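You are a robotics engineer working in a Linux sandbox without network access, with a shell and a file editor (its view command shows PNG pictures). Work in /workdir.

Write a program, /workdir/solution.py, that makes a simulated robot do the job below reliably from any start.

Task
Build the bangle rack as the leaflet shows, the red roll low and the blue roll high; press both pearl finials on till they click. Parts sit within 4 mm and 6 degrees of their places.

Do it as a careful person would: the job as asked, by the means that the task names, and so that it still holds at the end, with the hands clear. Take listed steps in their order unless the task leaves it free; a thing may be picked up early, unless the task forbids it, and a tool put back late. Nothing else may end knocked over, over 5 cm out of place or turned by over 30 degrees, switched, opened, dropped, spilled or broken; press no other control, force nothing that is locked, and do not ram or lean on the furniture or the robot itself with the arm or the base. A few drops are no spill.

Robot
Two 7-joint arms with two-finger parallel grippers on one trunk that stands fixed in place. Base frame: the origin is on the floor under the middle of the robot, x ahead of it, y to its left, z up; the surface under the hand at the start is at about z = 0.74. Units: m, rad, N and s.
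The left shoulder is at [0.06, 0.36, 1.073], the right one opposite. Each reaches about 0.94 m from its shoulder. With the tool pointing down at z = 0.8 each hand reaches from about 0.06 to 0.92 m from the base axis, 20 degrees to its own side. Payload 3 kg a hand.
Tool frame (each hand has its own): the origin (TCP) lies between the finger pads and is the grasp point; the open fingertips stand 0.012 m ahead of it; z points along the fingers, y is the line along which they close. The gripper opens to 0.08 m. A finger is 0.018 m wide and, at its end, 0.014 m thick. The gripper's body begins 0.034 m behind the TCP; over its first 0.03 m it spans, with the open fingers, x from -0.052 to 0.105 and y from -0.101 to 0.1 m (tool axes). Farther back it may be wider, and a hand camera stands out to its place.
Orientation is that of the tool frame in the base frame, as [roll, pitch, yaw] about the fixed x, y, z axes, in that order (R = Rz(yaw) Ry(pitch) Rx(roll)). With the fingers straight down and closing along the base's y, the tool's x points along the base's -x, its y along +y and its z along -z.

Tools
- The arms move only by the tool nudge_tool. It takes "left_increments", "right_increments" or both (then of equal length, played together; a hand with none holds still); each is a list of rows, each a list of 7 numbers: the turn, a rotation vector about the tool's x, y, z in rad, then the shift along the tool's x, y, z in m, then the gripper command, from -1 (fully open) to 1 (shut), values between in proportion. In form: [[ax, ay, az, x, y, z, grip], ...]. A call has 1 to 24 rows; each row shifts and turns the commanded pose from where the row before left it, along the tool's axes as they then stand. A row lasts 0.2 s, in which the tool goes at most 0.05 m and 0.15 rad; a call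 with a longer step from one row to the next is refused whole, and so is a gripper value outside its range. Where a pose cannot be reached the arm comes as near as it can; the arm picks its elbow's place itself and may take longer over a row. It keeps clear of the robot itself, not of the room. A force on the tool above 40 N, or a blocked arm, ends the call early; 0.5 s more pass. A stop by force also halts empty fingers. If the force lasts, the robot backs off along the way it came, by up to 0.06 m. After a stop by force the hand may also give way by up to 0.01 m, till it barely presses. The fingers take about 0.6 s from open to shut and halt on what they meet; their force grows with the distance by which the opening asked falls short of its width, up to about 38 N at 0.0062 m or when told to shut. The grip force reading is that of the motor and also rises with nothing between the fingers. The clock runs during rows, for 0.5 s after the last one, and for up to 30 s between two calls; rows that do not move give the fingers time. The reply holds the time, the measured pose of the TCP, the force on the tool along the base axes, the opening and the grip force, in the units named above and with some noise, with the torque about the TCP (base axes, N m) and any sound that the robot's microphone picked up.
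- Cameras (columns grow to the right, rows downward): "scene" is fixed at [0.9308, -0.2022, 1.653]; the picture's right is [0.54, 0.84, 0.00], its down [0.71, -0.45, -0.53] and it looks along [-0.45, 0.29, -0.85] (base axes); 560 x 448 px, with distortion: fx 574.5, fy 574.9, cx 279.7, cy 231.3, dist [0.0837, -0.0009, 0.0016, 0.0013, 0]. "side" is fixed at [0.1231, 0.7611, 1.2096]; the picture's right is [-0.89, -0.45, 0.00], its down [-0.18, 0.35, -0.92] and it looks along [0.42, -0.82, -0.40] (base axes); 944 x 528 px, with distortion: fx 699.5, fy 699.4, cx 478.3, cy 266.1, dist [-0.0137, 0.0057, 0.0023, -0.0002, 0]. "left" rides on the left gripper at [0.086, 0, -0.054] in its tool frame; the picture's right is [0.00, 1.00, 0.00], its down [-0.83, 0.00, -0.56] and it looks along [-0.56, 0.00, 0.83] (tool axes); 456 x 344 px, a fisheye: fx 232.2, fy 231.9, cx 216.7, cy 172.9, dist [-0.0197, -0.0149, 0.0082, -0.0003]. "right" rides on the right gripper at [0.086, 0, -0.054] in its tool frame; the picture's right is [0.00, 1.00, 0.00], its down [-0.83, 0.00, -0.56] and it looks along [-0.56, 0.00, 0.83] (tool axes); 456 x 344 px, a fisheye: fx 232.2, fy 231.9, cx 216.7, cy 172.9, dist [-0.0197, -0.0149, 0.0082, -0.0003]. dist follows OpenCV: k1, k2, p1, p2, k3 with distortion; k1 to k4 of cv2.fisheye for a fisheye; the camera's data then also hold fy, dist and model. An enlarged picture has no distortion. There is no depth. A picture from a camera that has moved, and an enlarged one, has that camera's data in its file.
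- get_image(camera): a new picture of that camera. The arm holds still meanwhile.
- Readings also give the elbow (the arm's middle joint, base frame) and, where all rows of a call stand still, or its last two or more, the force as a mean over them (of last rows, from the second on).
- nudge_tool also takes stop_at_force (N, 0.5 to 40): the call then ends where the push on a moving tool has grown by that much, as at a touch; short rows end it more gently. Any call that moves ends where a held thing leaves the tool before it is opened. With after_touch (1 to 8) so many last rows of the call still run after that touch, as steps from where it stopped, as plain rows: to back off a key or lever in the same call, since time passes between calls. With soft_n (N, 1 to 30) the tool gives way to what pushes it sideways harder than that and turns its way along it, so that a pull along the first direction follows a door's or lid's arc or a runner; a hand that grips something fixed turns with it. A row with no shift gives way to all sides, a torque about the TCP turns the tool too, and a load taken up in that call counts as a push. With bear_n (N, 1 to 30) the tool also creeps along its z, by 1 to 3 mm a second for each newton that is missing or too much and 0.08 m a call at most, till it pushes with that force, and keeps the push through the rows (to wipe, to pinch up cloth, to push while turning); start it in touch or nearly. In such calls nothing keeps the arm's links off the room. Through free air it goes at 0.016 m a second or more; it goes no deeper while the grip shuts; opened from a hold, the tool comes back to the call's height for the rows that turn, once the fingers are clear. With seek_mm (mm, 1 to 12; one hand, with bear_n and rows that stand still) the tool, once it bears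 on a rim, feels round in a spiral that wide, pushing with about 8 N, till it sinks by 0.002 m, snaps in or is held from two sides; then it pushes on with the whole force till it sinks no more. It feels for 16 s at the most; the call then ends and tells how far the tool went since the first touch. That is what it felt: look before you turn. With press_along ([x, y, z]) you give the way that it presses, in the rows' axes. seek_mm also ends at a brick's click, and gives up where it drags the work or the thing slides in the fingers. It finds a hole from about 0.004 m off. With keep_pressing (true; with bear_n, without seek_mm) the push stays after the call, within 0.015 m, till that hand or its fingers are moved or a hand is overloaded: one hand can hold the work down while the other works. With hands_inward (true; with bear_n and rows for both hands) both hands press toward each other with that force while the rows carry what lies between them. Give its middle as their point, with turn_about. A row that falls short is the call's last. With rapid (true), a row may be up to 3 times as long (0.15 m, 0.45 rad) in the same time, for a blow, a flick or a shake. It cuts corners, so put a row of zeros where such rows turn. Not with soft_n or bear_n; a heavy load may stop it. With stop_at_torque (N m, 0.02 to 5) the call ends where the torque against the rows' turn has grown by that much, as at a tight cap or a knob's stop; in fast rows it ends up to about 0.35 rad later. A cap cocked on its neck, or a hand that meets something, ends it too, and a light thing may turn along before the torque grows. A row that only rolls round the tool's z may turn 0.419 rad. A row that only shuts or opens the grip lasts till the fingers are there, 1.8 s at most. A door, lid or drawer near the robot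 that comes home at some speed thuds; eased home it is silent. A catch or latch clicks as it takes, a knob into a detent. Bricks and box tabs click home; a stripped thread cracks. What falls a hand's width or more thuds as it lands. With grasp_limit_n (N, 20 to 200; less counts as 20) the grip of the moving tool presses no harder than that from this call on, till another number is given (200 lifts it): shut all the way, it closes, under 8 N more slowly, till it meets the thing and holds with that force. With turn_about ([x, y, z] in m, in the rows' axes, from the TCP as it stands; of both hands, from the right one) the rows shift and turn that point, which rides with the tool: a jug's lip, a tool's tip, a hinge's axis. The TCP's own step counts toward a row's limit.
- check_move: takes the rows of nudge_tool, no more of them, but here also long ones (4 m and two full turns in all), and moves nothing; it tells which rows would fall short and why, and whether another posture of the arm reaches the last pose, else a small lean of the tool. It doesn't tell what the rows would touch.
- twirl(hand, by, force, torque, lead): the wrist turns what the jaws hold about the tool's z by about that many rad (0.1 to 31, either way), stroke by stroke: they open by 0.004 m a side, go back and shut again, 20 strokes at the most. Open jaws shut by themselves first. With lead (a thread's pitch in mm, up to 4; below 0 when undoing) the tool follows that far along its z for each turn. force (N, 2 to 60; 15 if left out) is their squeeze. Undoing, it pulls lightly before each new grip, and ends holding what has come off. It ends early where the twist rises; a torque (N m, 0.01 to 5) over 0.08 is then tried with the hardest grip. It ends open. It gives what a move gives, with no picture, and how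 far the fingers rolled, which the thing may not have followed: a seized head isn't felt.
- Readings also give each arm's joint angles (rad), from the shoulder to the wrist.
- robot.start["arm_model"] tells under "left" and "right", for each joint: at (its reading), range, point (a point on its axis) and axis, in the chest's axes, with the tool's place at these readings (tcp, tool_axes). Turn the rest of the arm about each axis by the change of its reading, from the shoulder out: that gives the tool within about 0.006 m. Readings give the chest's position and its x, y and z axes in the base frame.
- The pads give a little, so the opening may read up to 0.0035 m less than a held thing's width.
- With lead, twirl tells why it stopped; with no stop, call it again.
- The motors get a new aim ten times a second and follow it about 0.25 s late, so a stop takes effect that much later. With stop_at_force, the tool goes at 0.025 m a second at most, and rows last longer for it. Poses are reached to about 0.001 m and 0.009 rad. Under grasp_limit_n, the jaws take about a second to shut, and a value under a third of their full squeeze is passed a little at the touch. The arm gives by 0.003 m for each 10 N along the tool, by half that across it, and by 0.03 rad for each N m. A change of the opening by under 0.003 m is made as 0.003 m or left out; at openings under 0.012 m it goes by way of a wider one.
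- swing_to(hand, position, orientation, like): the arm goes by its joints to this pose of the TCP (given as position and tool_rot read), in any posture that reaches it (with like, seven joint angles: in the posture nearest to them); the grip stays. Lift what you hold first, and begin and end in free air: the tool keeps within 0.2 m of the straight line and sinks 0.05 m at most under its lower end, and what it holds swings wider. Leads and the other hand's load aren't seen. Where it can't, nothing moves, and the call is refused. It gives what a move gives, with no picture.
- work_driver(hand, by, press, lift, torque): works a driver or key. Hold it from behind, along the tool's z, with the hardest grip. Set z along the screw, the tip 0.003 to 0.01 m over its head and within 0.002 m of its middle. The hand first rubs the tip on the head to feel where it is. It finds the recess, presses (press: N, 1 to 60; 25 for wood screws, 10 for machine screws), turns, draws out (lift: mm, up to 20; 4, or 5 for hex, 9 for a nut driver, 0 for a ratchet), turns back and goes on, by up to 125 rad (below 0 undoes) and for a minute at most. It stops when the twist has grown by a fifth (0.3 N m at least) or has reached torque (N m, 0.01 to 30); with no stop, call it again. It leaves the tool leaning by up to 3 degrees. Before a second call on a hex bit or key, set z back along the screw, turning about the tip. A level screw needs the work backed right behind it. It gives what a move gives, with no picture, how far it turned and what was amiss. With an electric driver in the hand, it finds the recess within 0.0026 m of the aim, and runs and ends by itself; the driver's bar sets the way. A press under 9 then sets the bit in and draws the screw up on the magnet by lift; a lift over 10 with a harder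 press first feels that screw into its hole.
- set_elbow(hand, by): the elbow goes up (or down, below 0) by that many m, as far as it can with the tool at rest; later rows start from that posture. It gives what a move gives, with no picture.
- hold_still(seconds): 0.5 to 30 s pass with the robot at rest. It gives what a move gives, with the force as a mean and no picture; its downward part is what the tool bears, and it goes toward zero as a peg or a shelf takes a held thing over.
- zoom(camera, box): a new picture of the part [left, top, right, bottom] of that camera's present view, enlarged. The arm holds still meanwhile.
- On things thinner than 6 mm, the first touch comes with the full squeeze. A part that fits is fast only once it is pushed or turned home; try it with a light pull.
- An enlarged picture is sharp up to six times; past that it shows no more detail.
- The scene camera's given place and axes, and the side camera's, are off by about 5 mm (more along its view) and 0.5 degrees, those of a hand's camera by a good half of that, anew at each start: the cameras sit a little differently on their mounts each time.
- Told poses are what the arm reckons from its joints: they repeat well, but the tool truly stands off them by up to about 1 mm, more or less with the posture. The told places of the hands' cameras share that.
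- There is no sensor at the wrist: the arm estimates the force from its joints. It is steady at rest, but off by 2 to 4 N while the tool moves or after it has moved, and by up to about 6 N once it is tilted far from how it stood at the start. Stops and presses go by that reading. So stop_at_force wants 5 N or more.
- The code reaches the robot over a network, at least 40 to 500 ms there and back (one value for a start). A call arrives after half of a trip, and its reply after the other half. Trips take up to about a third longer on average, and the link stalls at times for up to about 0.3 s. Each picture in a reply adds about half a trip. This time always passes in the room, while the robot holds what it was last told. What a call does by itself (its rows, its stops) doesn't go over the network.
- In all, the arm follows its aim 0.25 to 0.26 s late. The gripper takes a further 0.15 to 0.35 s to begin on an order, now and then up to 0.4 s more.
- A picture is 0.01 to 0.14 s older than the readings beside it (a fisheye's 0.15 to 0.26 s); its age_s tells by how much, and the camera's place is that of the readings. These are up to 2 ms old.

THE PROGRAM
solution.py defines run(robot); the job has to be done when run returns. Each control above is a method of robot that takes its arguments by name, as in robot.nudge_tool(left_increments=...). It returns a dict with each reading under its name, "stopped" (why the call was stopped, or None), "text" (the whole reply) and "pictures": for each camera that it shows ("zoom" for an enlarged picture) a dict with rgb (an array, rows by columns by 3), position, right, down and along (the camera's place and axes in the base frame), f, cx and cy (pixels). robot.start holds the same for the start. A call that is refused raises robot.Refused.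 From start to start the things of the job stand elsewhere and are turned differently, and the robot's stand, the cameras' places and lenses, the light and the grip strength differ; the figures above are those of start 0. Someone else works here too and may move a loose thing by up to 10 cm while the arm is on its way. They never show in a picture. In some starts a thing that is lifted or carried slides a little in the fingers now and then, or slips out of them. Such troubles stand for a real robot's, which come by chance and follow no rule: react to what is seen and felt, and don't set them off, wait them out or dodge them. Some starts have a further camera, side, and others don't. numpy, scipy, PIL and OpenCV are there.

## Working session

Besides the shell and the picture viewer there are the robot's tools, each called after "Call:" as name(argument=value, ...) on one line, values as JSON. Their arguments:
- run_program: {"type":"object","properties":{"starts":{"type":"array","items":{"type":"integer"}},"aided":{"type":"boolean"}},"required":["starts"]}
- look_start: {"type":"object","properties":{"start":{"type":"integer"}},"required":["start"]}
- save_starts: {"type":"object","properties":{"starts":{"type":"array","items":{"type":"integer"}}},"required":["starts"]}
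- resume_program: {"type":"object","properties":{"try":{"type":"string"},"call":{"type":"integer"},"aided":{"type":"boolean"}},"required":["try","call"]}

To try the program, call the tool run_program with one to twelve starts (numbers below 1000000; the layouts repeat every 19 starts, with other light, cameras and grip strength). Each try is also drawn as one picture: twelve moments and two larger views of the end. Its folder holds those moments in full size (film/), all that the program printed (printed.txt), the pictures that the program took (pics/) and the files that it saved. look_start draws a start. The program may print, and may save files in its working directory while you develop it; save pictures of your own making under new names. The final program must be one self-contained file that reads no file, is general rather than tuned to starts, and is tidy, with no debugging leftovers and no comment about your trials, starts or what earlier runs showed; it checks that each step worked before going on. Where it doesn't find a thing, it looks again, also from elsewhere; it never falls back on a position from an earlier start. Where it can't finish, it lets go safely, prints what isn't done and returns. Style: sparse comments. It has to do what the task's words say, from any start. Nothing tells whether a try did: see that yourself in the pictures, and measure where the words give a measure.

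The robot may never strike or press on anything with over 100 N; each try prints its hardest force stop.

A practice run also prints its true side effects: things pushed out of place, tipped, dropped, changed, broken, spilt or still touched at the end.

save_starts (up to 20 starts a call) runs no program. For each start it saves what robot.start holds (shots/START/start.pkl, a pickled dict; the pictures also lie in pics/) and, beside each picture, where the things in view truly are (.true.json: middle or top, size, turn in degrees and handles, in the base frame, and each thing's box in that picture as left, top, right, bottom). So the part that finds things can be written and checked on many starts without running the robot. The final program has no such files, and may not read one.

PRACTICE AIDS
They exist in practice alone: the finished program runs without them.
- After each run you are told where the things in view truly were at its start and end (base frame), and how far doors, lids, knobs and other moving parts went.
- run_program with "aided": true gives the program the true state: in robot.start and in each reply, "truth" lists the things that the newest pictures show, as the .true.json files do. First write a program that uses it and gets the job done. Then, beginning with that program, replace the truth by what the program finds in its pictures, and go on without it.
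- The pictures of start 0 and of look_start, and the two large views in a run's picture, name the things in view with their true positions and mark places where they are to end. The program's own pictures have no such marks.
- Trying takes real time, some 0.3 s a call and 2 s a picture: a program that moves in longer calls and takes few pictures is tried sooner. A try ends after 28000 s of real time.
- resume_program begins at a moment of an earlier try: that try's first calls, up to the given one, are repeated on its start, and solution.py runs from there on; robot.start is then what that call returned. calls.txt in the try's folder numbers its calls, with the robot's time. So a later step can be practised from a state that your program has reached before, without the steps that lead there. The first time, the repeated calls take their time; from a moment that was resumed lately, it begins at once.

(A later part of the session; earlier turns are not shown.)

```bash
            earlier = self.parts[:min(self.parts.index(part), 5)]
            if part.done or part.pose is None or all(other.done for other in earlier):
                continue
            later = sum((other.shape.boxes.at(other.goals[0]) for other in earlier), self.obstacles(part, *earlier))
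            plan = self.plan_build(part, later)
            if plan and plan.cost < 2.5:
                continue
            now = self.plan_aside(part)
            if now and (plan is None or now.cost < plan.cost - 0.5 or part.hole is not None):
                self.locate(part)
                self.set_aside(part)
                self.locate(part)

    def build(self, part):
        self.locate(part)
        if self.sits(part):
            return
        plan = self.plan_build(part, self.obstacles(part))
        if plan is None:
            self.set_aside(part)
            self.locate(part)
            plan = self.plan_build(part, self.obstacles(part))
        if plan is None:
            raise Trouble('there is no way to put in the %s' % part.name)
        self.take(part, plan)
        goal = self.bring(part.goals, part.entry + SAG)
        self.check_hold()
        self.sink(self.seen_goal(goal))
        self.let_go()
        if not (self.study(part) and self.sits(part)):
            raise Trouble('the %s does not sit in its place' % part.name)

    def sits(self, part):
        part.done = part.off(part.goals) < part.slack
        return part.done

    def stand_up(self, part):
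        """Takes the finial and puts it down turned till it stands on its flat where the hand gets at it."""
        for _ in range(7):
            if part.pose is None or not self.study_finial(part, 6):
                self.search(part)
                continue
            plan = self.plan_build(part, self.obstacles(part)) if part.standing else None
            if plan and self.obstacles(part).distance(part.middle[None] + [0, 0, 0.004])[0] > 10 * MM:
                return plan
            self.set_aside(part)
        raise Trouble('a finial does not stand on its flat')

    def mount(self, part):
        self.take(part, self.stand_up(part))
        arm = self.held[0]
        goal = self.bring(part.goals, part.entry + 0.014)
        self.check_hold()
        goal = self.seen_goal(goal)
        self.rig.sounds.clear()
        self.sink(goal)
        if not self.clicked():
            self.press(raised(arm.goal, -0.012), 24)
        self.let_go()
        part.pose = goal
        if not part.follow([arm.look(part.points, 60)], self.obstacles(part), 3 * MM) or part.off([goal]) > part.slack:
            part.lose()
            raise Trouble('the finial did not stay on its peg')
        for force in (25, 34):
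            if not self.clicked():
                top = hand_pose(goal[:3, 3] + [0, 0, PEARL_R + TIP], arm.coordinates(arm.goal)[3])
                arm.go(raised(top, 0.012))
                arm.jaws(0)
                arm.move(raised(top, -0.014), stop_at_force=force)
                arm.go(raised(top, 0.012))
        part.done = True
        if not self.clicked():
            print('a finial is on its peg, but no click was heard')

    def clicked(self):
        return any(word in sound for sound in self.rig.sounds for word in ('snap', 'click'))

    def attempt(self, step, tries):
        for left in reversed(range(tries)):
            try:
                return step()
            except Trouble as trouble:
                print('trouble:', trouble)
                self.recover()
                if not left:
                    raise

    def run(self):
        self.find_board()
        self.survey()
        for part in self.parts:
            if isinstance(part, Finial):
                self.attempt(lambda: self.mount(part), 6)
            else:
                self.attempt(self.clear_ahead, 4)
                self.attempt(lambda: self.build(part), 6)
            print('done:', part.name)


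def run(robot):
    job = Job(robot)
    try:
        job.run()
    except Trouble as trouble:
        print('stopped:', trouble)
    for arm in job.arms:
        try:
            arm.park()
        except Trouble as trouble:
            print('not parked:', trouble)
    missing = [part.name for part in job.parts if not part.done]
    print('not done: ' + ', '.join(missing) if missing else 'the rack is built')
E
python3 - <<'E'
s=open('/workdir/dev/s5_job.py').read()
s=s.replace("            arm.go(raised(goal @ inv(self.grip), part.entry + 0.004), step=0.015) if 0 else None\n","")
s=s.replace('''        for xy in [*vias, T[:2, 3]]:
            to = T.copy()
            to[:2, 3] = xy
            lowest = at[2, 3] if xy is not T[:2, 3] and len(poses) < 2 * len(vias) else min(at[2, 3], T[2, 3])
''','''        for xy, lowest in [(xy, at[2, 3]) for xy in vias] + [(T[:2, 3], max(at[2, 3], T[2, 3]))]:
            to = pose((*(xy - T[:2, 3]), 0)) @ T
            lowest = max(lowest, at[2, 3])
''')
s=s.replace('''class Plan:''','''def way_round(a, b):
    """Places to pass with a finial, so that it would not fall into the rack."""
    front = [np.array([-0.125, y]) for y in (0.14 * np.sign(a[1]), 0.14 * np.sign(b[1]))]
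    beside = [np.array([b[0], 0.15 * np.sign(b[1])])] if b[2] > 0.1 else []
    for vias in (beside, front[1:] + beside, front + beside):
        corners = np.array([a[:2], *vias, beside[0] if beside else b[:2]])
        line = np.concatenate([np.linspace(p, q, 20) for p, q in zip(corners, corners[1:])])
        if not (np.abs(line) < (0.075, 0.105)).all(1).any():
            return vias
    return beside


class Plan:''')
open('/workdir/dev/s5_job.py','w').write(s)
s=open('/workdir/dev/s4_parts.py').read()
s=s.replace('''    def prepared(self, view):
        return view
''','''    def prepared(self, view):
        return view

    def view_cost(self, ray):
        return abs(ray @ self.pose[:3, 0]) ** 2
''')
s=s.replace('''    def sight(self, view''','''    def view_cost(self, ray):
        return 0

    def sight(self, view''')
# hole is kept in the part's own axes
s=s.replace("        return self.hole is not None and self.hole[2] < -0.99","        return self.hole is not None and (self.pose[:3, :3] @ self.hole)[2] < -0.99")
open('/workdir/dev/s4_parts.py','w').write(s)
s=open('/workdir/dev/s5_job.py').read()
s=s.replace("-(R @ part.pose[:3, :3].T @ part.hole)[2].clip(-1, 1)","-(R @ part.hole)[2].clip(-1, 1)")
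s=s.replace('''        if isinstance(part, Finial) and part.hole is not None:
            part.hole = part.pose[:3, :3] @ part.hole
''','')
open('/workdir/dev/s5_job.py','w').write(s)
s=open('/workdir/dev/s1_geom.py').read()
s=s.replace("HIGH = 0.25\n","HIGH = 0.25\nAPPROACH = 0.03\nSAG = 0.02\n")
open('/workdir/dev/s1_geom.py','w').write(s)
s=open('/workdir/dev/s2b_find.py').read()
s=s.replace('''def find_ball(''','''def likely_spots(views, blockers):
    """The pale spots of all views, ranked by how well the views that see them agree."""
    spots = [pale_spots(view, blockers) for view in views]
    ranked = []
    for _, p in [spot for found in spots for spot in found[:8]]:
        strengths = [max([s for s, q in found if norm(q - p) < 0.016], default=0) for view, found in zip(views, spots)
                     if view.clear(p[None], blockers)[0] and view.scale(p) > 330]
        ranked.append((sum(strengths) / (len(strengths) + 0.7), p))
    best = []
    for strength, p in sorted(ranked, key=lambda r: -r[0]):
        if strength > 0.055 and all(norm(p - q) > 0.02 for q in best):
            best.append(p)
    return best


def find_ball(''')
open('/workdir/dev/s2b_find.py','w').write(s)
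E
cat > dbg2.py <<'E'
import traceback as _tb
_J = {}
def _truth_err(part):
    job = _J['job']; tr = job.rig.robot.truth
    if not tr or part.pose is None or 'P' not in _J: return ''
    key = {End: 'rack end', Rail: 'tie rail', BangleRoll: 'bangle roll', Finial: 'pearl finial'}[type(part)]
    c = apply(part.pose, {End: (0.005, 0, 0.0705), Rail: (0, 0, 0.014)}.get(type(part), (0, 0, 0)))
    ts = [(np.array(t['centre']) - _J['P'], t) for t in tr if t['name'] == key]
    if not ts: return 'est %s no truth' % np.round(c * 1e3, 1)
    p, t = min(ts, key=lambda x: norm(x[0] - c))
    return 'est %s err %s yaw %s tilt %s' % (np.round(c * 1e3, 1), np.round((c - p) * 1e3, 1), t['yaw'], t['tilt'])
def _wrap(cls, name, after):
    f = getattr(cls, name)
    def g(self, *a, **k):
        t0 = _time.process_time()
        r = f(self, *a, **k)
        s = after(self, r, *a)
        dt = _time.process_time() - t0
        if s is not None: note('#%d t%.0f %s %s%s' % (_J['job'].rig.robot.n, _J['job'].rig.state['t'], name, s, ' cpu%.1f' % dt if dt > 1.5 else ''))
        return r
    setattr(cls, name, g)
def _p(part): return '%s L%d sh %.2f %s' % (part.name, len(LOG) - 1, getattr(part, 'share', -1), _truth_err(part)) if 'job' in _J else None
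def _plan(p): return None if p is None else '%s c%.2f hand %s w%.3f' % (p.arm.name, p.cost, np.round(p.arm.coordinates(p.hand) * [1e3, 1e3, 1e3, 1, 1, 1], 2), p.opening)
def _hold(job):
    a, part = job.held
    return '%s tool %s F %s w %.4f grip %s' % (_p(part), np.round(a.tool[:3, 3] * 1e3, 1), a.force, a.width, np.round(job.grip[:3, 3] * 1e3, 1))
_wrap(Job, 'spot', lambda s, r, part, *a: '%s %s' % (r, _p(part)))
_wrap(Job, 'study', lambda s, r, part: None if isinstance(part, Finial) else '%s %s off %.1f' % (r, _p(part), part.off(part.goals) * 1e3))
_wrap(Job, 'study_finial', lambda s, r, part, n: '%s %s hole %s' % (r, _p(part), None if part.hole is None else np.round(np.degrees(np.arccos(-part.hole[2])))))
_wrap(Job, 'plan_build', lambda s, r, part, o: '%s %s' % (part.name, _plan(r)))
_wrap(Job, 'plan_aside', lambda s, r, part: '%s %s' % (part.name, _plan(r)))
_wrap(Job, 'check_hold', lambda s, r: _hold(s))
_wrap(Job, 'press', lambda s, r, *a: _hold(s))
_wrap(Job, 'seen_goal', lambda s, r, goal: 'L%d sh %.2f shift %s' % (len(LOG) - 1, s.share, np.round((r[:3, 3] - goal[:3, 3]) * 1e3, 1)))
_wrap(Job, 'recover', lambda s, r: '')
_wrap(Arm, 'calibrate', lambda s, r: '%s sh %.2f board %s' % (s.name, r.share, fmt(pose(-_J.get('P', np.zeros(3))) @ s.eye.board)))
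_wrap(Arm, 'seek', lambda s, r, *a: 'tool %s' % np.round(s.tool[:3, 3] * 1e3, 1))
_fh = find_hole
def find_hole(sg):
    r = _fh(sg); p, miss = meeting(sg)
    note('      hole n%d tilt %.0f dark %.3f h %.1f miss %.1f' % (len(sg), np.degrees(np.arccos(-r[0][2])), r[1], (p[2] - surface_at(p)) * 1e3, miss * 1e3)); return r
_init = Job.__init__
def _init2(self, robot):
    _init(self, robot); _J['job'] = self
    for t in robot.truth or []:
        if t['name'] == 'rack plinth': _J['P'] = np.array(t['centre']) - [0, 0, 0.011]
Job.__init__ = _init2
_pic2 = Rig.picture
def _pic3(self, eye, box=None):
    v = _pic2(self, eye, box)
    job = _J['job']
    LOG[-1].update(parts=[(p.name, None if p.pose is None else p.pose.copy()) for p in job.parts], P=_J.get('P'), fixed=(job.fixed.frames, job.fixed.halves), held=job.held and job.parts.index(job.held[1]), grip=getattr(job, 'grip', None))
    note_elbow(self)
    return v
Rig.picture = _pic3
def note_elbow(rig):
    for a in rig.arms:
        e = a.read('elbow')
        if abs(e[1]) > 0.53: note('ELBOW', a.name, e, a.read('joint angles'))
_print = print
_said = []
def print(*a): note('>>', *a); _said.append(' '.join(str(x) for x in a))
_run = run
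def run(robot):
    np.set_printoptions(suppress=True, linewidth=200)
    try: _run(Spy(robot))
    except Exception: note(_tb.format_exc()); _print(_tb.format_exc()[-500:])
    finally:
        save_notes(); save_log()
        _print(' | '.join(s[:70] for s in _said if not s.startswith('done'))[-400:])
E
cat > mk.sh <<'E'
cd /workdir/dev; cat s1_geom.py s2_see.py s2b_find.py s3_arm.py s4_parts.py s5_job.py > final.py; cat final.py dbg.py dbg2.py $1 > ../solution.py; python3 -m py_compile ../solution.py
E
sed -i "s#sorted(glob.glob('/workdir/dev/s\[0-9\]\*_\*.py'))#['/workdir/dev/'+n+'.py' for n in 's1_geom s2_see s2b_find s3_arm s4_parts s5_job'.split()]#" lib.py; head -3 lib.py; sh mk.sh
cat > t8.py <<'E'
# offline planner test on the 19 layouts, from truth
from lib import *
def setup(n):
    job=Job(FakeRobot(n)); tr=[]
    for f in glob.glob(f'/workdir/shots/{n}/**/*.true.json',recursive=True):
        d=json.load(open(f)); tr+= d if isinstance(d,list) else d['things']
    P=np.array([t for t in tr if t['name']=='rack plinth'][0]['centre'])-[0,0,.011]
    for a in job.arms: a.eye.board=pose(P); a.parked=True
    def uniq(name):
        o=[]
        for t in tr:
            c=np.array(t['centre'])-P
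            if t['name']==name and all(norm(c-x[0])>.01 for x in o): o.append((c,np.radians(t['yaw']),t['tilt']))
        return sorted(o,key=lambda x:-x[0][1])
    job.ends[0].pose=HOLDERS[0]; job.ends[1].pose=HOLDERS[3]; job.rail.pose=Rail.rests[0]
    for r,(c,y,_) in zip(job.rolls,uniq('bangle roll')): r.pose=placed(*c,y)
    for r,(c,y,t) in zip(job.finials,uniq('pearl finial')):
        r.pose=pose((c[0],c[1],surface_at(c)+(0.009 if t>30 else 0.007))); t=np.radians(t); r.hole=np.array([np.sin(t)*np.cos(y),np.sin(t)*np.sin(y),-np.cos(t)])
    lf=uniq('bangle rack leaflet')
    if lf: c,y,_=lf[0]; job.fixed+=LEAFLET.at(placed(c[0],c[1],TABLE,y+PI/2)@pose((-0.095,0,0)))
    return job
def ps(p): return 'NONE' if p is None else '%s%.1f'%(p.arm.name[0].upper(),p.cost)
if __name__=='__main__':
  for n in range(19):
    job=setup(n); out=[]; t0=time.time()
    for part in job.parts:
        if part.pose is None: out.append('?'); continue
        p=job.plan_build(part,job.obstacles(part)); s=part.name[:3]+':'+ps(p)
        if isinstance(part,Finial): s+='%s aside:%s'%(np.round(part.middle[:2]*1e3),ps(job.plan_aside(part)))
        out.append(s); part.pose=part.goals[0] if p is None else p.goal; part.done=True
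    print(n,*out,round(time.time()-t0,1))
E
python3 t8.py
```

```text
import pickle,json,time,glob,sys
for _f in ['/workdir/dev/'+n+'.py' for n in 's1_geom s2_see s2b_find s3_arm s4_parts s5_job'.split()]: exec(compile(open(_f).read(),_f,'exec'))
np.set_printoptions(suppress=True,linewidth=200)
0 lef:L0.1 rig:R0.7 tie:L0.6 red:L0.7 blu:R0.5 fin:L1.9[-151.   -7.] aside:R1.9 fin:R0.2[-135.  -46.] aside:R0.3 2.4
1 lef:L0.1 rig:R0.7 tie:L0.6 red:L0.8 blu:R0.7 fin:L0.1[126. 196.] aside:L0.2 fin:L0.5[-178.   85.] aside:L1.9 149.7
2 lef:L0.1 rig:R0.7 tie:L0.6 red:L0.9 blu:R0.4 fin:L0.4[-165.   62.] aside:L8.6 fin:R0.3[  25. -294.] aside:R0.1 51.8
3 lef:L0.1 rig:R0.8 tie:L0.6 red:L0.6 blu:R0.8 fin:L0.2[-117.  130.] aside:L0.2 fin:R0.2[   4. -278.] aside:R0.1 2.2
4 lef:L0.1 rig:R0.6 tie:L0.6 red:L0.9 blu:R0.3 fin:R1.0[-114.  219.] aside:L0.8 fin:R0.9[ -94. -123.] aside:R0.5 23.1
5 lef:L0.1 rig:R0.7 tie:L0.6 red:L0.7 blu:R0.5 fin:L0.2[  1. 181.] aside:L0.1 fin:NONE[114. -52.] aside:NONE 1.3
6 lef:L0.1 rig:R0.7 tie:L0.6 red:L0.5 blu:R0.3 fin:L0.2[-129.  238.] aside:L0.1 fin:R0.3[-164. -255.] aside:R7.7 78.5
7 lef:L0.1 rig:R0.6 tie:L0.6 red:L0.7 blu:R0.5 fin:R0.2[-124. -153.] aside:R0.1 fin:R0.5[ 124. -176.] aside:R0.2 3.4
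8 lef:L0.1 rig:R0.8 tie:R0.7 red:L1.0 blu:R0.3 fin:L0.2[-138.   16.] aside:L0.4 fin:R0.1[ 127. -192.] aside:R0.2 2.8
9 lef:L0.1 rig:R0.7 tie:L0.6 red:L0.7 blu:R0.8 fin:R0.2[-131. -132.] aside:R0.2 fin:R0.5[  -7. -217.] aside:R0.1 2.2
10 lef:L0.1 rig:R0.8 tie:L0.6 red:L0.6 blu:R0.5 fin:L0.2[-139.  193.] aside:L0.1 fin:R0.2[-125. -122.] aside:R0.2 2.0
11 lef:L0.1 rig:R0.7 tie:L0.6 red:L2.1 blu:R0.2 fin:L0.4[  3. 306.] aside:L9.0 fin:R0.2[ -57. -174.] aside:R0.0 54.6
12 lef:L0.1 rig:R0.6 tie:L0.6 red:L1.9 blu:R1.6 fin:NONE[103.  37.] aside:NONE fin:L1.0[-194. -164.] aside:R6.3 55.4
13 lef:L0.1 rig:R0.8 tie:L0.6 red:L0.8 blu:R0.5 fin:R0.6[118.  28.] aside:R1.1 fin:R0.6[  67. -277.] aside:R0.1 1.9
14 lef:L0.1 rig:R0.8 tie:L0.6 red:L0.7 blu:R0.5 fin:L0.2[-135.   64.] aside:L0.3 fin:R0.2[-116. -120.] aside:R0.2 1.9
15 lef:L0.1 rig:R0.8 tie:L0.6 red:L1.0 blu:R0.3 fin:L0.2[ 82. 321.] aside:L6.3 fin:R0.9[ 110. -101.] aside:R1.1 33.9
16 lef:L0.1 rig:R0.7 tie:L0.6 red:L0.8 blu:R0.5 fin:L0.7[  8. 291.] aside:L0.5 fin:NONE[ 67. 124.] aside:NONE 1.3
17 lef:L0.1 rig:R0.7 tie:L0.6 red:L1.0 blu:R0.7 fin:L1.2[149.  88.] aside:L1.3 fin:L3.7[122. -33.] aside:L3.8 3.0
18 lef:L0.1 rig:R0.6 tie:L0.6 red:L0.8 blu:R0.3 fin:L0.2[-64. 186.] aside:L0.0 fin:L2.6[165. 153.] aside:L14.9 2.5
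```

```bash
cd /workdir/dev; wc -l *.py; cat mk.sh; cat s1_geom.py
```

```text
    42 base.py
    29 cam.py
    34 dbg.py
    70 dbg2.py
    22 e1.py
    34 e2.py
    17 e3.py
    52 e4.py
    69 e5.py
    59 e6.py
    45 e7.py
  1783 final.py
     7 leaf.py
    28 lib.py
     9 m1.py
    75 m2.py
    12 m3.py
   301 s1_geom.py
   211 s2_see.py
   158 s2b_find.py
   320 s3_arm.py
   185 s4_parts.py
   608 s5_job.py
    10 sheet.py
    12 sheet2.py
    13 t1.py
     8 t2.py
    25 t3.py
     4 t4.py
    15 t5.py
    23 t6.py
    13 t7.py
    31 t8.py
  4324 total
cd /workdir/dev; cat s1_geom.py s2_see.py s2b_find.py s3_arm.py s4_parts.py s5_job.py > final.py; cat final.py dbg.py dbg2.py $1 > ../solution.py; python3 -m py_compile ../solution.py
"""Builds the bangle rack: ends into the plinth, tie rail, red roll, blue roll, two finials.

Places are kept in the board's frame: origin on the work board under the plinth's middle,
x away from the robot, y to its left, z up. Poses are 4 x 4 matrices.
"""
import copy

import cv2
import numpy as np
from scipy.ndimage import uniform_filter1d
from scipy.signal import fftconvolve
from scipy.spatial.transform import Rotation

MM = 1e-3
PI = np.pi
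inv = np.linalg.inv
norm = np.linalg.norm

BOARD_HEIGHT = 0.752
TABLE = -12 * MM
PLINTH_TOP = 22 * MM
SLOT_Y = 75 * MM
TAB = 18 * MM
SEAT = PLINTH_TOP - TAB
PEG = np.array([60, 0, 141]) * MM
END_TOP = 133 * MM
RAIL_FLOOR = 99 * MM
RAIL_NOTCH = 14 * MM
ROLL_NOTCH = {'red': (-42 * MM, 78 * MM), 'blue': (42 * MM, 118 * MM)}
ROLL_R, ROLL_HALF, AXLE_R, AXLE_HALF = 15 * MM, 68 * MM, 5 * MM, 91 * MM
RIBS_R = 14.6 * MM
PEARL_R, PEARL_FLAT = 9 * MM, 7 * MM
TIP = 12 * MM
HIGH = 0.25
APPROACH = 0.03
SAG = 0.02


class Trouble(Exception):
    pass


# ---------------------------------------------------------------- geometry

def pose(p=(0, 0, 0), r=(0, 0, 0)):
    T = np.eye(4)
    T[:3, :3] = Rotation.from_rotvec(np.array(r, float)).as_matrix()
    T[:3, 3] = p
    return T


def pose6(x):
    return pose(x[:3], x[3:6])


def frame(axes, p):
    u, _, v = np.linalg.svd(np.array(axes, float).T)
    T = np.eye(4)
    T[:3, :3], T[:3, 3] = u @ v, p
    return T


def placed(x, y, z=0.0, yaw=0.0):
    return pose((x, y, z), (0, 0, yaw))


def raised(T, dz):
    return pose((0, 0, dz)) @ T


def turn_of(T):
    return Rotation.from_matrix(T[:3, :3]).as_rotvec()


def apply(T, X):
    return np.asarray(X) @ T[:3, :3].T + T[:3, 3]


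def unit(v):
    return v / np.maximum(norm(v, axis=-1, keepdims=True), 1e-12)


def wrap(a):
    return (a + PI) % (2 * PI) - PI


DOWN = pose(r=(0, PI, 0))


def hand_pose(p, yaw=0.0, lean=(0.0, 0.0)):
    """Fingers down, the camera looking along yaw; lean[1] < 0 points the fingers that way too."""
    return pose(p, (0, 0, yaw)) @ pose(r=(lean[0], lean[1], 0)) @ DOWN


class Boxes:
    """A set of oriented boxes."""

    def __init__(self, frames=(), halves=()):
        self.frames = np.array(frames, float).reshape(-1, 4, 4)
        self.halves = np.array(halves, float).reshape(-1, 3)

    @staticmethod
    def of(*spans):
        """From (x0, x1, y0, y1, z0, z1) in mm."""
        s = np.array(spans, float).reshape(-1, 3, 2) * MM
        return Boxes([pose(c) for c in s.mean(2)], np.abs(s[..., 1] - s[..., 0]) / 2)

    def __add__(self, other):
        return Boxes(np.concatenate([self.frames, other.frames]), np.concatenate([self.halves, other.halves]))

    def at(self, T):
        return Boxes(T @ self.frames, self.halves)

    def local(self, X):
        return (X[None] - self.frames[:, None, :3, 3]) @ self.frames[:, :3, :3]

    def distance(self, X):
        if not len(self.halves):
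            return np.full(len(X), 1.0)
        d = np.abs(self.local(X)) - self.halves[:, None]
        return (norm(np.maximum(d, 0), axis=2) + np.minimum(d.max(2), 0)).min(0)

    def hide(self, X, eye, shrink=0.6 * MM):
        if not len(self.halves):
            return np.zeros(len(X), bool)
        a = self.local(X)
        d = self.local(eye[None]) - a
        d[np.abs(d) < 1e-9] = 1e-9
        h = self.halves[:, None] - shrink
        t0, t1 = (-h - a) / d, (h - a) / d
        enter, leave = np.minimum(t0, t1).max(2), np.maximum(t0, t1).min(2)
        return ((enter < leave) & (leave > 0) & (enter < 1)).any(0)

    def gaps(self, other, most):
        """For each of these boxes, how far it is at least from the other set (by separating axes)."""
        gaps = np.full(len(self.halves), most)
        t = other.local(self.frames[:, :3, 3])
        m, n = np.nonzero(norm(np.maximum(np.abs(t) - other.halves[:, None], 0), axis=2) < norm(self.halves, axis=1) + most)
        t, a, b = t[m, n], other.halves[m], self.halves[n]
        R = other.frames[m, :3, :3].transpose(0, 2, 1) @ self.frames[n, :3, :3]
        A = np.abs(R)
        gap = np.maximum((np.abs(t) - a - (A * b[:, None]).sum(2)).max(1),
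                         (np.abs((R * t[..., None]).sum(1)) - b - (A * a[..., None]).sum(1)).max(1))
        for i, i1, i2 in ((0, 1, 2), (1, 2, 0), (2, 0, 1)):
            for j, j1, j2 in ((0, 1, 2), (1, 2, 0), (2, 0, 1)):
                apart = (np.abs(t[:, i2] * R[:, i1, j] - t[:, i1] * R[:, i2, j]) - a[:, i1] * A[:, i2, j]
                         - a[:, i2] * A[:, i1, j] - b[:, j1] * A[:, i, j2] - b[:, j2] * A[:, i, j1])
                length = np.sqrt(np.maximum(1 - R[:, i, j] ** 2, 1e-9))
                gap = np.where(length > 0.05, np.maximum(gap, apart / length), gap)
        np.minimum.at(gaps, n, gap)
        return gaps

    def clearance(self, poses, other, most=0.02):
        """The gap to the other set with these boxes at each of the poses."""
        flat = np.reshape(poses, (-1, 1, 4, 4))
        out = [np.zeros(0)]
        for i in range(0, len(flat), 200):
            part = flat[i:i + 200]
            moved = Boxes(part @ self.frames, np.tile(self.halves, (len(part), 1)))
            out.append(moved.gaps(other, most).reshape(len(part), -1).min(1))
        return np.concatenate(out).reshape(np.shape(poses)[:-2])


class Shape:
    """A solid with points along its edges, for fitting to pictures."""

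    def __init__(self, edges, boxes, step=3.0):
        self.boxes = boxes
        rows = []
        for a, b, n1, n2 in edges:
            a, b = np.array(a, float), np.array(b, float)
            length = norm(b - a)
            if length < 4:
                continue
            spare = min(0.35, 2.0 / length)
            for t in np.linspace(spare, 1 - spare, max(2, int(length / step))):
                rows.append([(a + t * (b - a)) * MM, (b - a) / length, n1, n2])
        self.points, self.tangents, self.n1, self.n2 = np.array(rows, float).transpose(1, 0, 2)

    def outline(self, eye):
        return self.points, self.tangents

    def visible(self, eye):
        v = unit(eye - self.points)
        f1, f2 = np.sum(v * self.n1, 1), np.sum(v * self.n2, 1)
        return (np.maximum(f1, f2) > 0.05) & ~self.boxes.hide(self.points, eye)


class Roll:
    """A thick cylinder on a thin axle, along x."""

    def __init__(self):
        half = ROLL_HALF / MM
        body = Boxes.of((-half, half, -15, 15, -6.2, 6.2))
        self.boxes = sum((body.at(pose(r=(k * PI / 4, 0, 0))) for k in range(4)), Boxes.of((-91, 91, -5, 5, -5, 5)))
        stub = np.linspace(ROLL_HALF + 3 * MM, AXLE_HALF - 2 * MM, 8)
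        lines = [(x, RIBS_R) for x in np.linspace(-1, 1, 26) * (ROLL_HALF - 3 * MM)]
        lines += [(x, AXLE_R) for x in np.concatenate([stub, -stub])]
        self.lines = np.array([(x, r, s) for x, r in lines for s in (1, -1)])
        rims = (ROLL_HALF, RIBS_R, 32), (ROLL_HALF, AXLE_R, 20), (AXLE_HALF, AXLE_R, 20)
        self.rims = np.array([(s * x, r, a) for s in (1, -1) for x, r, n in rims for a in np.arange(n) * 2 * PI / n])
        self.points = self.outline(np.array([0, 0, 1.0]))[0][::3]

    def outline(self, eye):
        x, r, s = self.lines.T
        grazing = s * np.arccos(np.minimum(r / np.hypot(eye[1], eye[2]), 1))
        x, r, a = np.concatenate([np.stack([x, r, grazing], 1), self.rims]).T
        a = a + np.arctan2(eye[2], eye[1])
        tangents = np.stack([0 * a, -np.sin(a), np.cos(a)], 1)
        tangents[:len(s)] = 1, 0, 0
        return np.stack([x, r * np.cos(a), r * np.sin(a)], 1), tangents

    def visible(self, eye):
        P = self.outline(eye)[0]
        v = eye - P
        side, cap = np.sum(v[:, 1:] * P[:, 1:], 1) > -1e-9, v[:, 0] * P[:, 0] > 0
        thick, root = norm(P[:, 1:], axis=1) > 2 * AXLE_R, np.isclose(np.abs(P[:, 0]), ROLL_HALF)
        seen = np.where(root, np.where(thick, side != cap, side & cap), side | cap)
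        t = (np.sign(P[:, 0]) * ROLL_HALF - P[:, 0]) / (v[:, 0] + 1e-12)
        behind = ~thick & (t > 1e-6) & (norm((P + t[:, None] * v)[:, 1:], axis=1) < ROLL_R + MM)
        return seen & ~behind & ~(thick & root & cap & (np.abs(np.cross(P, eye)[:, 0]) < 7 * MM * norm(eye[1:])))


class Pearl:
    """A ball; its flat and its hole face along -z."""

    def __init__(self):
        cube = Boxes.of((-9, 9, -3.8, 3.8, -7, 9))
        self.boxes = sum((cube.at(placed(0, 0, 0, k * PI / 4)) for k in range(4)), Boxes())
        self.points = np.concatenate([np.eye(3), -np.eye(3)]) * PEARL_R

    def outline(self, eye):
        d = norm(eye)
        u = unit(np.cross(eye, [0.61, 0.79, 0.03]))
        v = np.cross(eye / d, u)
        a = (np.arange(48) * PI / 24)[:, None]
        ring = np.cos(a) * u + np.sin(a) * v
        return eye * (PEARL_R / d) ** 2 + ring * PEARL_R * np.sqrt(1 - (PEARL_R / d) ** 2), np.cross(eye / d, ring)

    def visible(self, eye):
        return self.outline(eye)[0][:, 2] > -PEARL_FLAT


def plate_edges(corners, half):
    """Edges of a plate in the x-z plane; corners run anticlockwise."""
    c = np.array(corners, float)
    d = unit(np.roll(c, -1, 0) - c)
    out = np.stack([d[:, 1], 0 * d[:, 0], -d[:, 0]], 1)
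    edges = []
    for i, (a, b) in enumerate(zip(c, np.roll(c, -1, 0))):
        edges += [((a[0], s * half, a[1]), (b[0], s * half, b[1]), out[i], (0, s, 0)) for s in (1, -1)]
        if d[i - 1, 0] * d[i, 1] - d[i - 1, 1] * d[i, 0] > 0.9:
            edges.append(((a[0], -half, a[1]), (a[0], half, a[1]), out[i - 1], out[i]))
    return edges


def rim_edges(cx, cy, hx, hy, z):
    c = [(cx - hx, cy - hy, z), (cx + hx, cy - hy, z), (cx + hx, cy + hy, z), (cx - hx, cy + hy, z)]
    return [(c[i - 1], c[i], (0, 0, 1), (0, 0, 1)) for i in range(4)]


def notch(x, half, top, floor, bevel=2):
    return [(x + half + bevel, top), (x + half, top - np.sign(top - floor) * bevel), (x + half, floor),
            (x - half, floor), (x - half, top - np.sign(top - floor) * bevel), (x - half - bevel, top)]


PLINTH = Shape(rim_edges(0, 0, 70, 100, 22) + rim_edges(0, 75, 25.5, 4.5, 22) + rim_edges(0, -75, 25.5, 4.5, 22),
               Boxes.of((-70, 70, -100, 100, 0, 22)))
BOARD = Shape(rim_edges(0, 0, 140, 280, 0), Boxes.of((-140, 140, -280, 280, -12, 0)), step=8)
END = Shape(plate_edges([(-23, 0), (23, 0), (25, 2), (25, 18), (70, 18), (70, 133)]
                        + notch(42, 5.6, 133, 118) + [(20, 133), (20, 113)]
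                        + notch(0, 2.5, 113, 99) + [(-20, 113), (-20, 93)]
                        + notch(-42, 5.6, 93, 78) + [(-56, 93), (-60, 89), (-60, 18), (-25, 18), (-25, 2)], 4),
            Boxes.of((-25, 25, -4, 4, 0, 20), (-60, 70, -4, 4, 18, 78), (-60, -47.6, -4, 4, 76, 93),
                     (-36.4, 70, -4, 4, 76, 93), (-20, 70, -4, 4, 91, 99), (-20, -2.5, -4, 4, 97, 113),
                     (2.5, 70, -4, 4, 97, 113), (20, 70, -4, 4, 111, 118), (20, 36.4, -4, 4, 116, 133),
                     (47.6, 70, -4, 4, 116, 133), (57.5, 62.5, -2.5, 2.5, 131, 141)))
RAIL = Shape(plate_edges([(-95, 0)] + notch(-75, 4.5, 0, 14)[::-1] + notch(75, 4.5, 0, 14)[::-1]
                         + [(95, 0), (95, 28), (-95, 28)], 2),
             Boxes.of((-95, 95, -2, 2, 14, 28), (-70.5, 70.5, -2, 2, 0, 16), (-95, -79.5, -2, 2, 0, 16),
                      (79.5, 95, -2, 2, 0, 16)))
ROLL, PEARL = Roll(), Pearl()
FIXTURES = Boxes.of(*[span for s in (1, -1) for span in (
    (10, 70, s * 154.5, s * 166.5, 0, 18), (10, 70, s * 133.5, s * 145.5, 0, 18),
    (-120.5, -112.5, s * 28, s * 52, 0, 12), (-107.5, -99.5, s * 28, s * 52, 0, 12),
    *[(x - 5, x + 5, s * (y - 3), s * (y + 3), 0, 7) for x in (-30, 70) for y in (222, 248)],
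    *[(x - 3.5, x + 3.5, s * (y - 3.5), s * (y + 3.5), 0, 13) for x, y in ((-74, 85), (74, 85), (-55, 104), (55, 104))],
    (-97, -93, s * 148, s * 152, 0, 5))])
LEAFLET = Boxes.of((-4, 30, -220, 220, -5, 335)).at(pose(r=(0, 0.62, 0))) + Boxes.of((0, 200, -215, 215, 0, 4))
GROUND = Boxes.of((-600, 600, -900, 900, -60, -12))


def gripper(width, camera=True):
    """The hand as boxes in the tool frame."""
    w = width / MM / 2
    fingers = [span for s in (1, -1) for span in
               ((-9, 9, s * w, s * (w + 14), -8, 12), (-10, 10, s * (w + 3), s * (w + 20), -16, -7),
                (-10.5, 10.5, s * (w + 6), s * (w + 27), -36, -15))]
    mount = [(66, 106, -20, 20, -85, -34), (20, 80, -10, 10, -112, -62)] if camera else []
    return Boxes.of(*fingers, (-32, 32, -101, 101, -105, -34), (-53, -20, -24, 24, -90, -34),
                    (-55, 55, -55, 55, -290, -105), *mount)
```

```bash
cd /workdir/dev; cat s2_see.py
```

```text
# ---------------------------------------------------------------- pictures

class Eye:
    """A camera: the error of its mount, and the board's pose in the base frame as it reckons it."""

    def __init__(self, name, picture):
        self.name = name
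        self.first = picture
        self.mount = np.eye(4)
        self.board = np.eye(4)


def told_pose(picture):
    return frame([picture[k] for k in ('right', 'down', 'along')], picture['position'])


def lens(picture, c):
    """Pixels of points given in the camera's axes."""
    k = picture.get('dist')
    if k is not None and picture.get('model') == 'fisheye':
        r = np.hypot(c[..., 0], c[..., 1]) + 1e-12
        t = np.minimum(np.arctan2(r, c[..., 2]), 1.5)
        g = t * (1 + t ** 2 * (k[0] + t ** 2 * (k[1] + t ** 2 * (k[2] + t ** 2 * k[3])))) / r
        x, y = c[..., 0] * g, c[..., 1] * g
    else:
        z = np.maximum(c[..., 2], 1e-4)
        x, y = c[..., 0] / z, c[..., 1] / z
        if k is not None:
            r2 = np.minimum(x * x + y * y, 2.0)
            g = 1 + r2 * (k[0] + r2 * (k[1] + r2 * k[4]))
            x, y = (x * g + 2 * k[2] * x * y + k[3] * (r2 + 2 * x * x),
                    y * g + k[2] * (r2 + 2 * y * y) + 2 * k[3] * x * y)
    return np.stack([picture['f'] * x + picture['cx'], picture.get('fy', picture['f']) * y + picture['cy']], -1)


class View:
    def __init__(self, eye, picture, hands=None, told=None):
        self.eye, self.picture = eye, picture
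        self.hands = hands or Boxes()
        self.told = told_pose(picture) if told is None else told
        self.rgb = np.asarray(picture['rgb'])[..., :3].astype(np.float32)
        self.soft = cv2.GaussianBlur(self.rgb, (0, 0), 0.8)
        self.size = np.array(self.rgb.shape[1::-1])

    @property
    def camera(self):
        return inv(self.eye.board) @ self.told @ self.eye.mount

    @property
    def place(self):
        return self.camera[:3, 3]

    def project(self, X):
        return lens(self.picture, apply(inv(self.camera), X))

    def inside(self, q, margin=3):
        return (q >= margin).all(-1) & (q <= self.size - 1 - margin).all(-1)

    def clear(self, X, blockers):
        return self.inside(self.project(X)) & ~blockers.hide(X, self.place) & ~self.hands.hide(X, self.place, -2 * MM)

    def scale(self, X):
        """Pixels per metre at X."""
        c = apply(inv(self.camera), X)
        return self.picture['f'] / (norm(c, axis=-1) if self.picture.get('model') == 'fisheye' else c[..., 2])

    def sample(self, q, image=None):
        q = q.astype(np.float32)
        return cv2.remap(self.soft if image is None else image, q[..., 0], q[..., 1], cv2.INTER_LINEAR,
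                         borderMode=cv2.BORDER_REPLICATE)

    def plan(self, xs, ys, z):
        """The picture laid out on a level plane (rows along x), and where it holds something."""
        X = np.stack(np.broadcast_arrays(xs[:, None], ys[None], z), -1)
        q = self.project(X)
        return self.sample(q, self.rgb), self.inside(q, 1)


def edge_search(view, q, normal, reach):
    """Offsets from q along the normals to the strongest edge nearby, and which of them are clear."""
    s = np.arange(-np.ceil(reach) - 1, np.ceil(reach) + 1.01, 0.5)
    tangent = normal[:, ::-1] * [1, -1]
    line = q[:, None] + s[None, :, None] * normal[:, None]
    profile = sum(view.sample(line + k * tangent[:, None]) for k in (-2, -1, 0, 1, 2)) / 5
    slope = (profile[:, 2:] - profile[:, :-2]) / (profile.mean(1, keepdims=True) + 25)
    grey = slope.mean(2, keepdims=True)
    g = norm(grey + 2 * (slope - grey), axis=2)
    s = s[1:-1]
    peak = (g[:, 1:-1] >= g[:, :-2]) & (g[:, 1:-1] >= g[:, 2:])
    worth = np.where(peak, np.sqrt(g[:, 1:-1]) * np.exp(-0.5 * (s[1:-1] / reach) ** 2), 0)
    k = worth.argmax(1) + 1
    i = np.arange(len(q))
    a, b, c = g[i, k - 1], g[i, k], g[i, k + 1]
    clear = peak[i, k - 1] & (b > 0.03)
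    return s[k] + np.where(clear, 0.25 * (a - c) / np.minimum(a - 2 * b + c, -1e-6), 0), clear


class Fit:
    """Moves x till the shapes' edges lie on the pictures' edges.

    terms: (view, shape, between, blockers); between(x) is the shape's pose in the camera's axes.
    """

    def __init__(self, terms, sigma, reaches, start=None):
        sigma = np.array(sigma, float)
        x = np.zeros(len(sigma)) if start is None else np.array(start, float)
        for reach in reaches:
            found = [self.measure(term, x, reach) for term in terms]
            self.count = sum(f[0] for f in found)
            found = [f[1:] for f in found if len(f) > 1]
            if not found:
                self.x, self.share, self.spread = x, 0.0, sigma
                return
            soft = np.concatenate([np.maximum(reach * 0.3, 0.5 / f[5]) for f in found])
            for _ in range(3):
                r = self.misses(found, x)
                J = np.stack([(self.misses(found, x + d) - r) / 1e-5 for d in np.eye(len(x)) * 1e-5], 1)
                w = 0.1 / (soft ** 2 + r ** 2)
                H = J.T @ (J * w[:, None]) + np.diag(sigma ** -2)
                x = x - np.linalg.solve(H, J.T @ (w * r) + x / sigma ** 2)
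        self.x = x
        self.spread = np.sqrt(np.diag(inv(H)))
        self.rest = self.misses(found, x)
        near = np.concatenate([np.maximum(0.4 * MM, 0.9 / f[5]) for f in found])
        self.share = np.sum(np.abs(self.rest) < near) / max(self.count, 1)

    @staticmethod
    def measure(term, x, reach):
        view, shape, between, blockers = term
        T = between(x)
        eye = inv(T)[:3, 3]
        P, tangents = shape.outline(eye)
        c = apply(T, P)
        q = lens(view.picture, c)
        along = lens(view.picture, apply(T, P + tangents * MM)) - q
        camera = view.camera
        scale = view.picture['f'] / np.maximum(c[:, 2], 0.01)
        seen = shape.visible(eye) & view.inside(q, 5) & (c[:, 2] > 0.02) & (norm(along, axis=1) > 0.15 * MM * scale)
        i = np.flatnonzero(seen)
        world = apply(camera, c[i])
        i = i[~(blockers.hide(world, camera[:3, 3]) | view.hands.hide(world, camera[:3, 3], -1.5 * MM))]
        if len(i) < 3:
            return (len(i),)
        normal = unit(along[i])[:, ::-1] * [1, -1]
        offset, clear = edge_search(view, q[i], normal, max(1.5, reach * np.median(scale[i])))
        hit = q[i] + offset[:, None] * normal
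        return len(i), view, shape, between, i[clear], (hit[clear], normal[clear]), scale[i][clear]

    @staticmethod
    def misses(found, x):
        out = []
        for view, shape, between, i, (hit, normal), scale in found:
            T = between(x)
            P = shape.outline(inv(T)[:3, 3])[0][i]
            out.append(np.sum((lens(view.picture, apply(T, P)) - hit) * normal, 1) / scale)
        return np.concatenate(out)


def reaches_from(first):
    steps = [first]
    while steps[-1] > 0.7 * MM:
        steps.append(steps[-1] * 0.65)
    return [first] + steps + steps[-1:]


def fit_group(views, things, about, sigma, reach, blockers, start=None):
    """One small motion about a frame that brings (shape, pose) things onto the pictures."""
    terms = [(v, shape, lambda x, C=inv(v.camera) @ about, B=inv(about) @ T: C @ pose6(x) @ B, blockers)
             for v in views for shape, T in things]
    fit = Fit(terms, sigma, reaches_from(reach), start)
    fit.motion = about @ pose6(fit.x) @ inv(about)
    return fit


def fit_part(views, shape, guess, sigma, reach, blockers, pivot=(0, 0, 0), start=None):
    """The pose of one part near a guess; sigma is in the part's axes, turns are about the pivot."""
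    fit = fit_group(views, [(shape, guess)], guess @ pose(pivot), sigma, reach, blockers, start)
    fit.pose = fit.motion @ guess
    return fit


def tints(rgb):
    log = np.log(rgb + 8)
    return np.stack([log[..., 0] - log[..., 2], log[..., 0] - log[..., 1]], -1).astype(np.float32)


def match_board(view, xs, ys, yaws):
    """Best (score, pose) of the board by its colours, among middles on the grid xs, ys."""
    step = xs[1] - xs[0]
    n = int(0.2 / step)
    pad = np.arange(-n, n + 1) * step
    wide = [np.concatenate([v[0] + pad[:n], v, v[-1] + pad[n + 1:]]) for v in (xs, ys)]
    plan, there = view.plan(wide[0], wide[1], 0.6 * PLINTH_TOP)
    image = np.clip(tints(plan), -0.5, 1.3)
    image[~there] = np.median(image[there], 0) if there.any() else 0
    best = (-1.0, np.eye(4))
    for yaw in yaws:
        u = pad[:, None] * np.cos(yaw) + pad[None] * np.sin(yaw)
        v = -pad[:, None] * np.sin(yaw) + pad[None] * np.cos(yaw)
        model = np.zeros(u.shape + (2,), np.float32)
        model[np.abs(u) > 0.14] = 0.5, 0.18
        model[(np.abs(u) < 0.07) & (np.abs(v) < 0.1)] = 0.8, 0.5
        model[(np.abs(u + 0.11) < 0.004) & (np.abs(v) < 0.095)] = 0.2, 0.6
        mask = ((np.abs(u) < 0.155) & (np.abs(v) < 0.128)).astype(np.float32)
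        score = np.nan_to_num(cv2.matchTemplate(image, model, cv2.TM_CCOEFF_NORMED, mask=mask), posinf=0, neginf=0)
        i, j = np.unravel_index(score.argmax(), score.shape)
        if score[i, j] > best[0]:
            best = (score[i, j], placed(xs[i], ys[j], 0, yaw))
    return best
```

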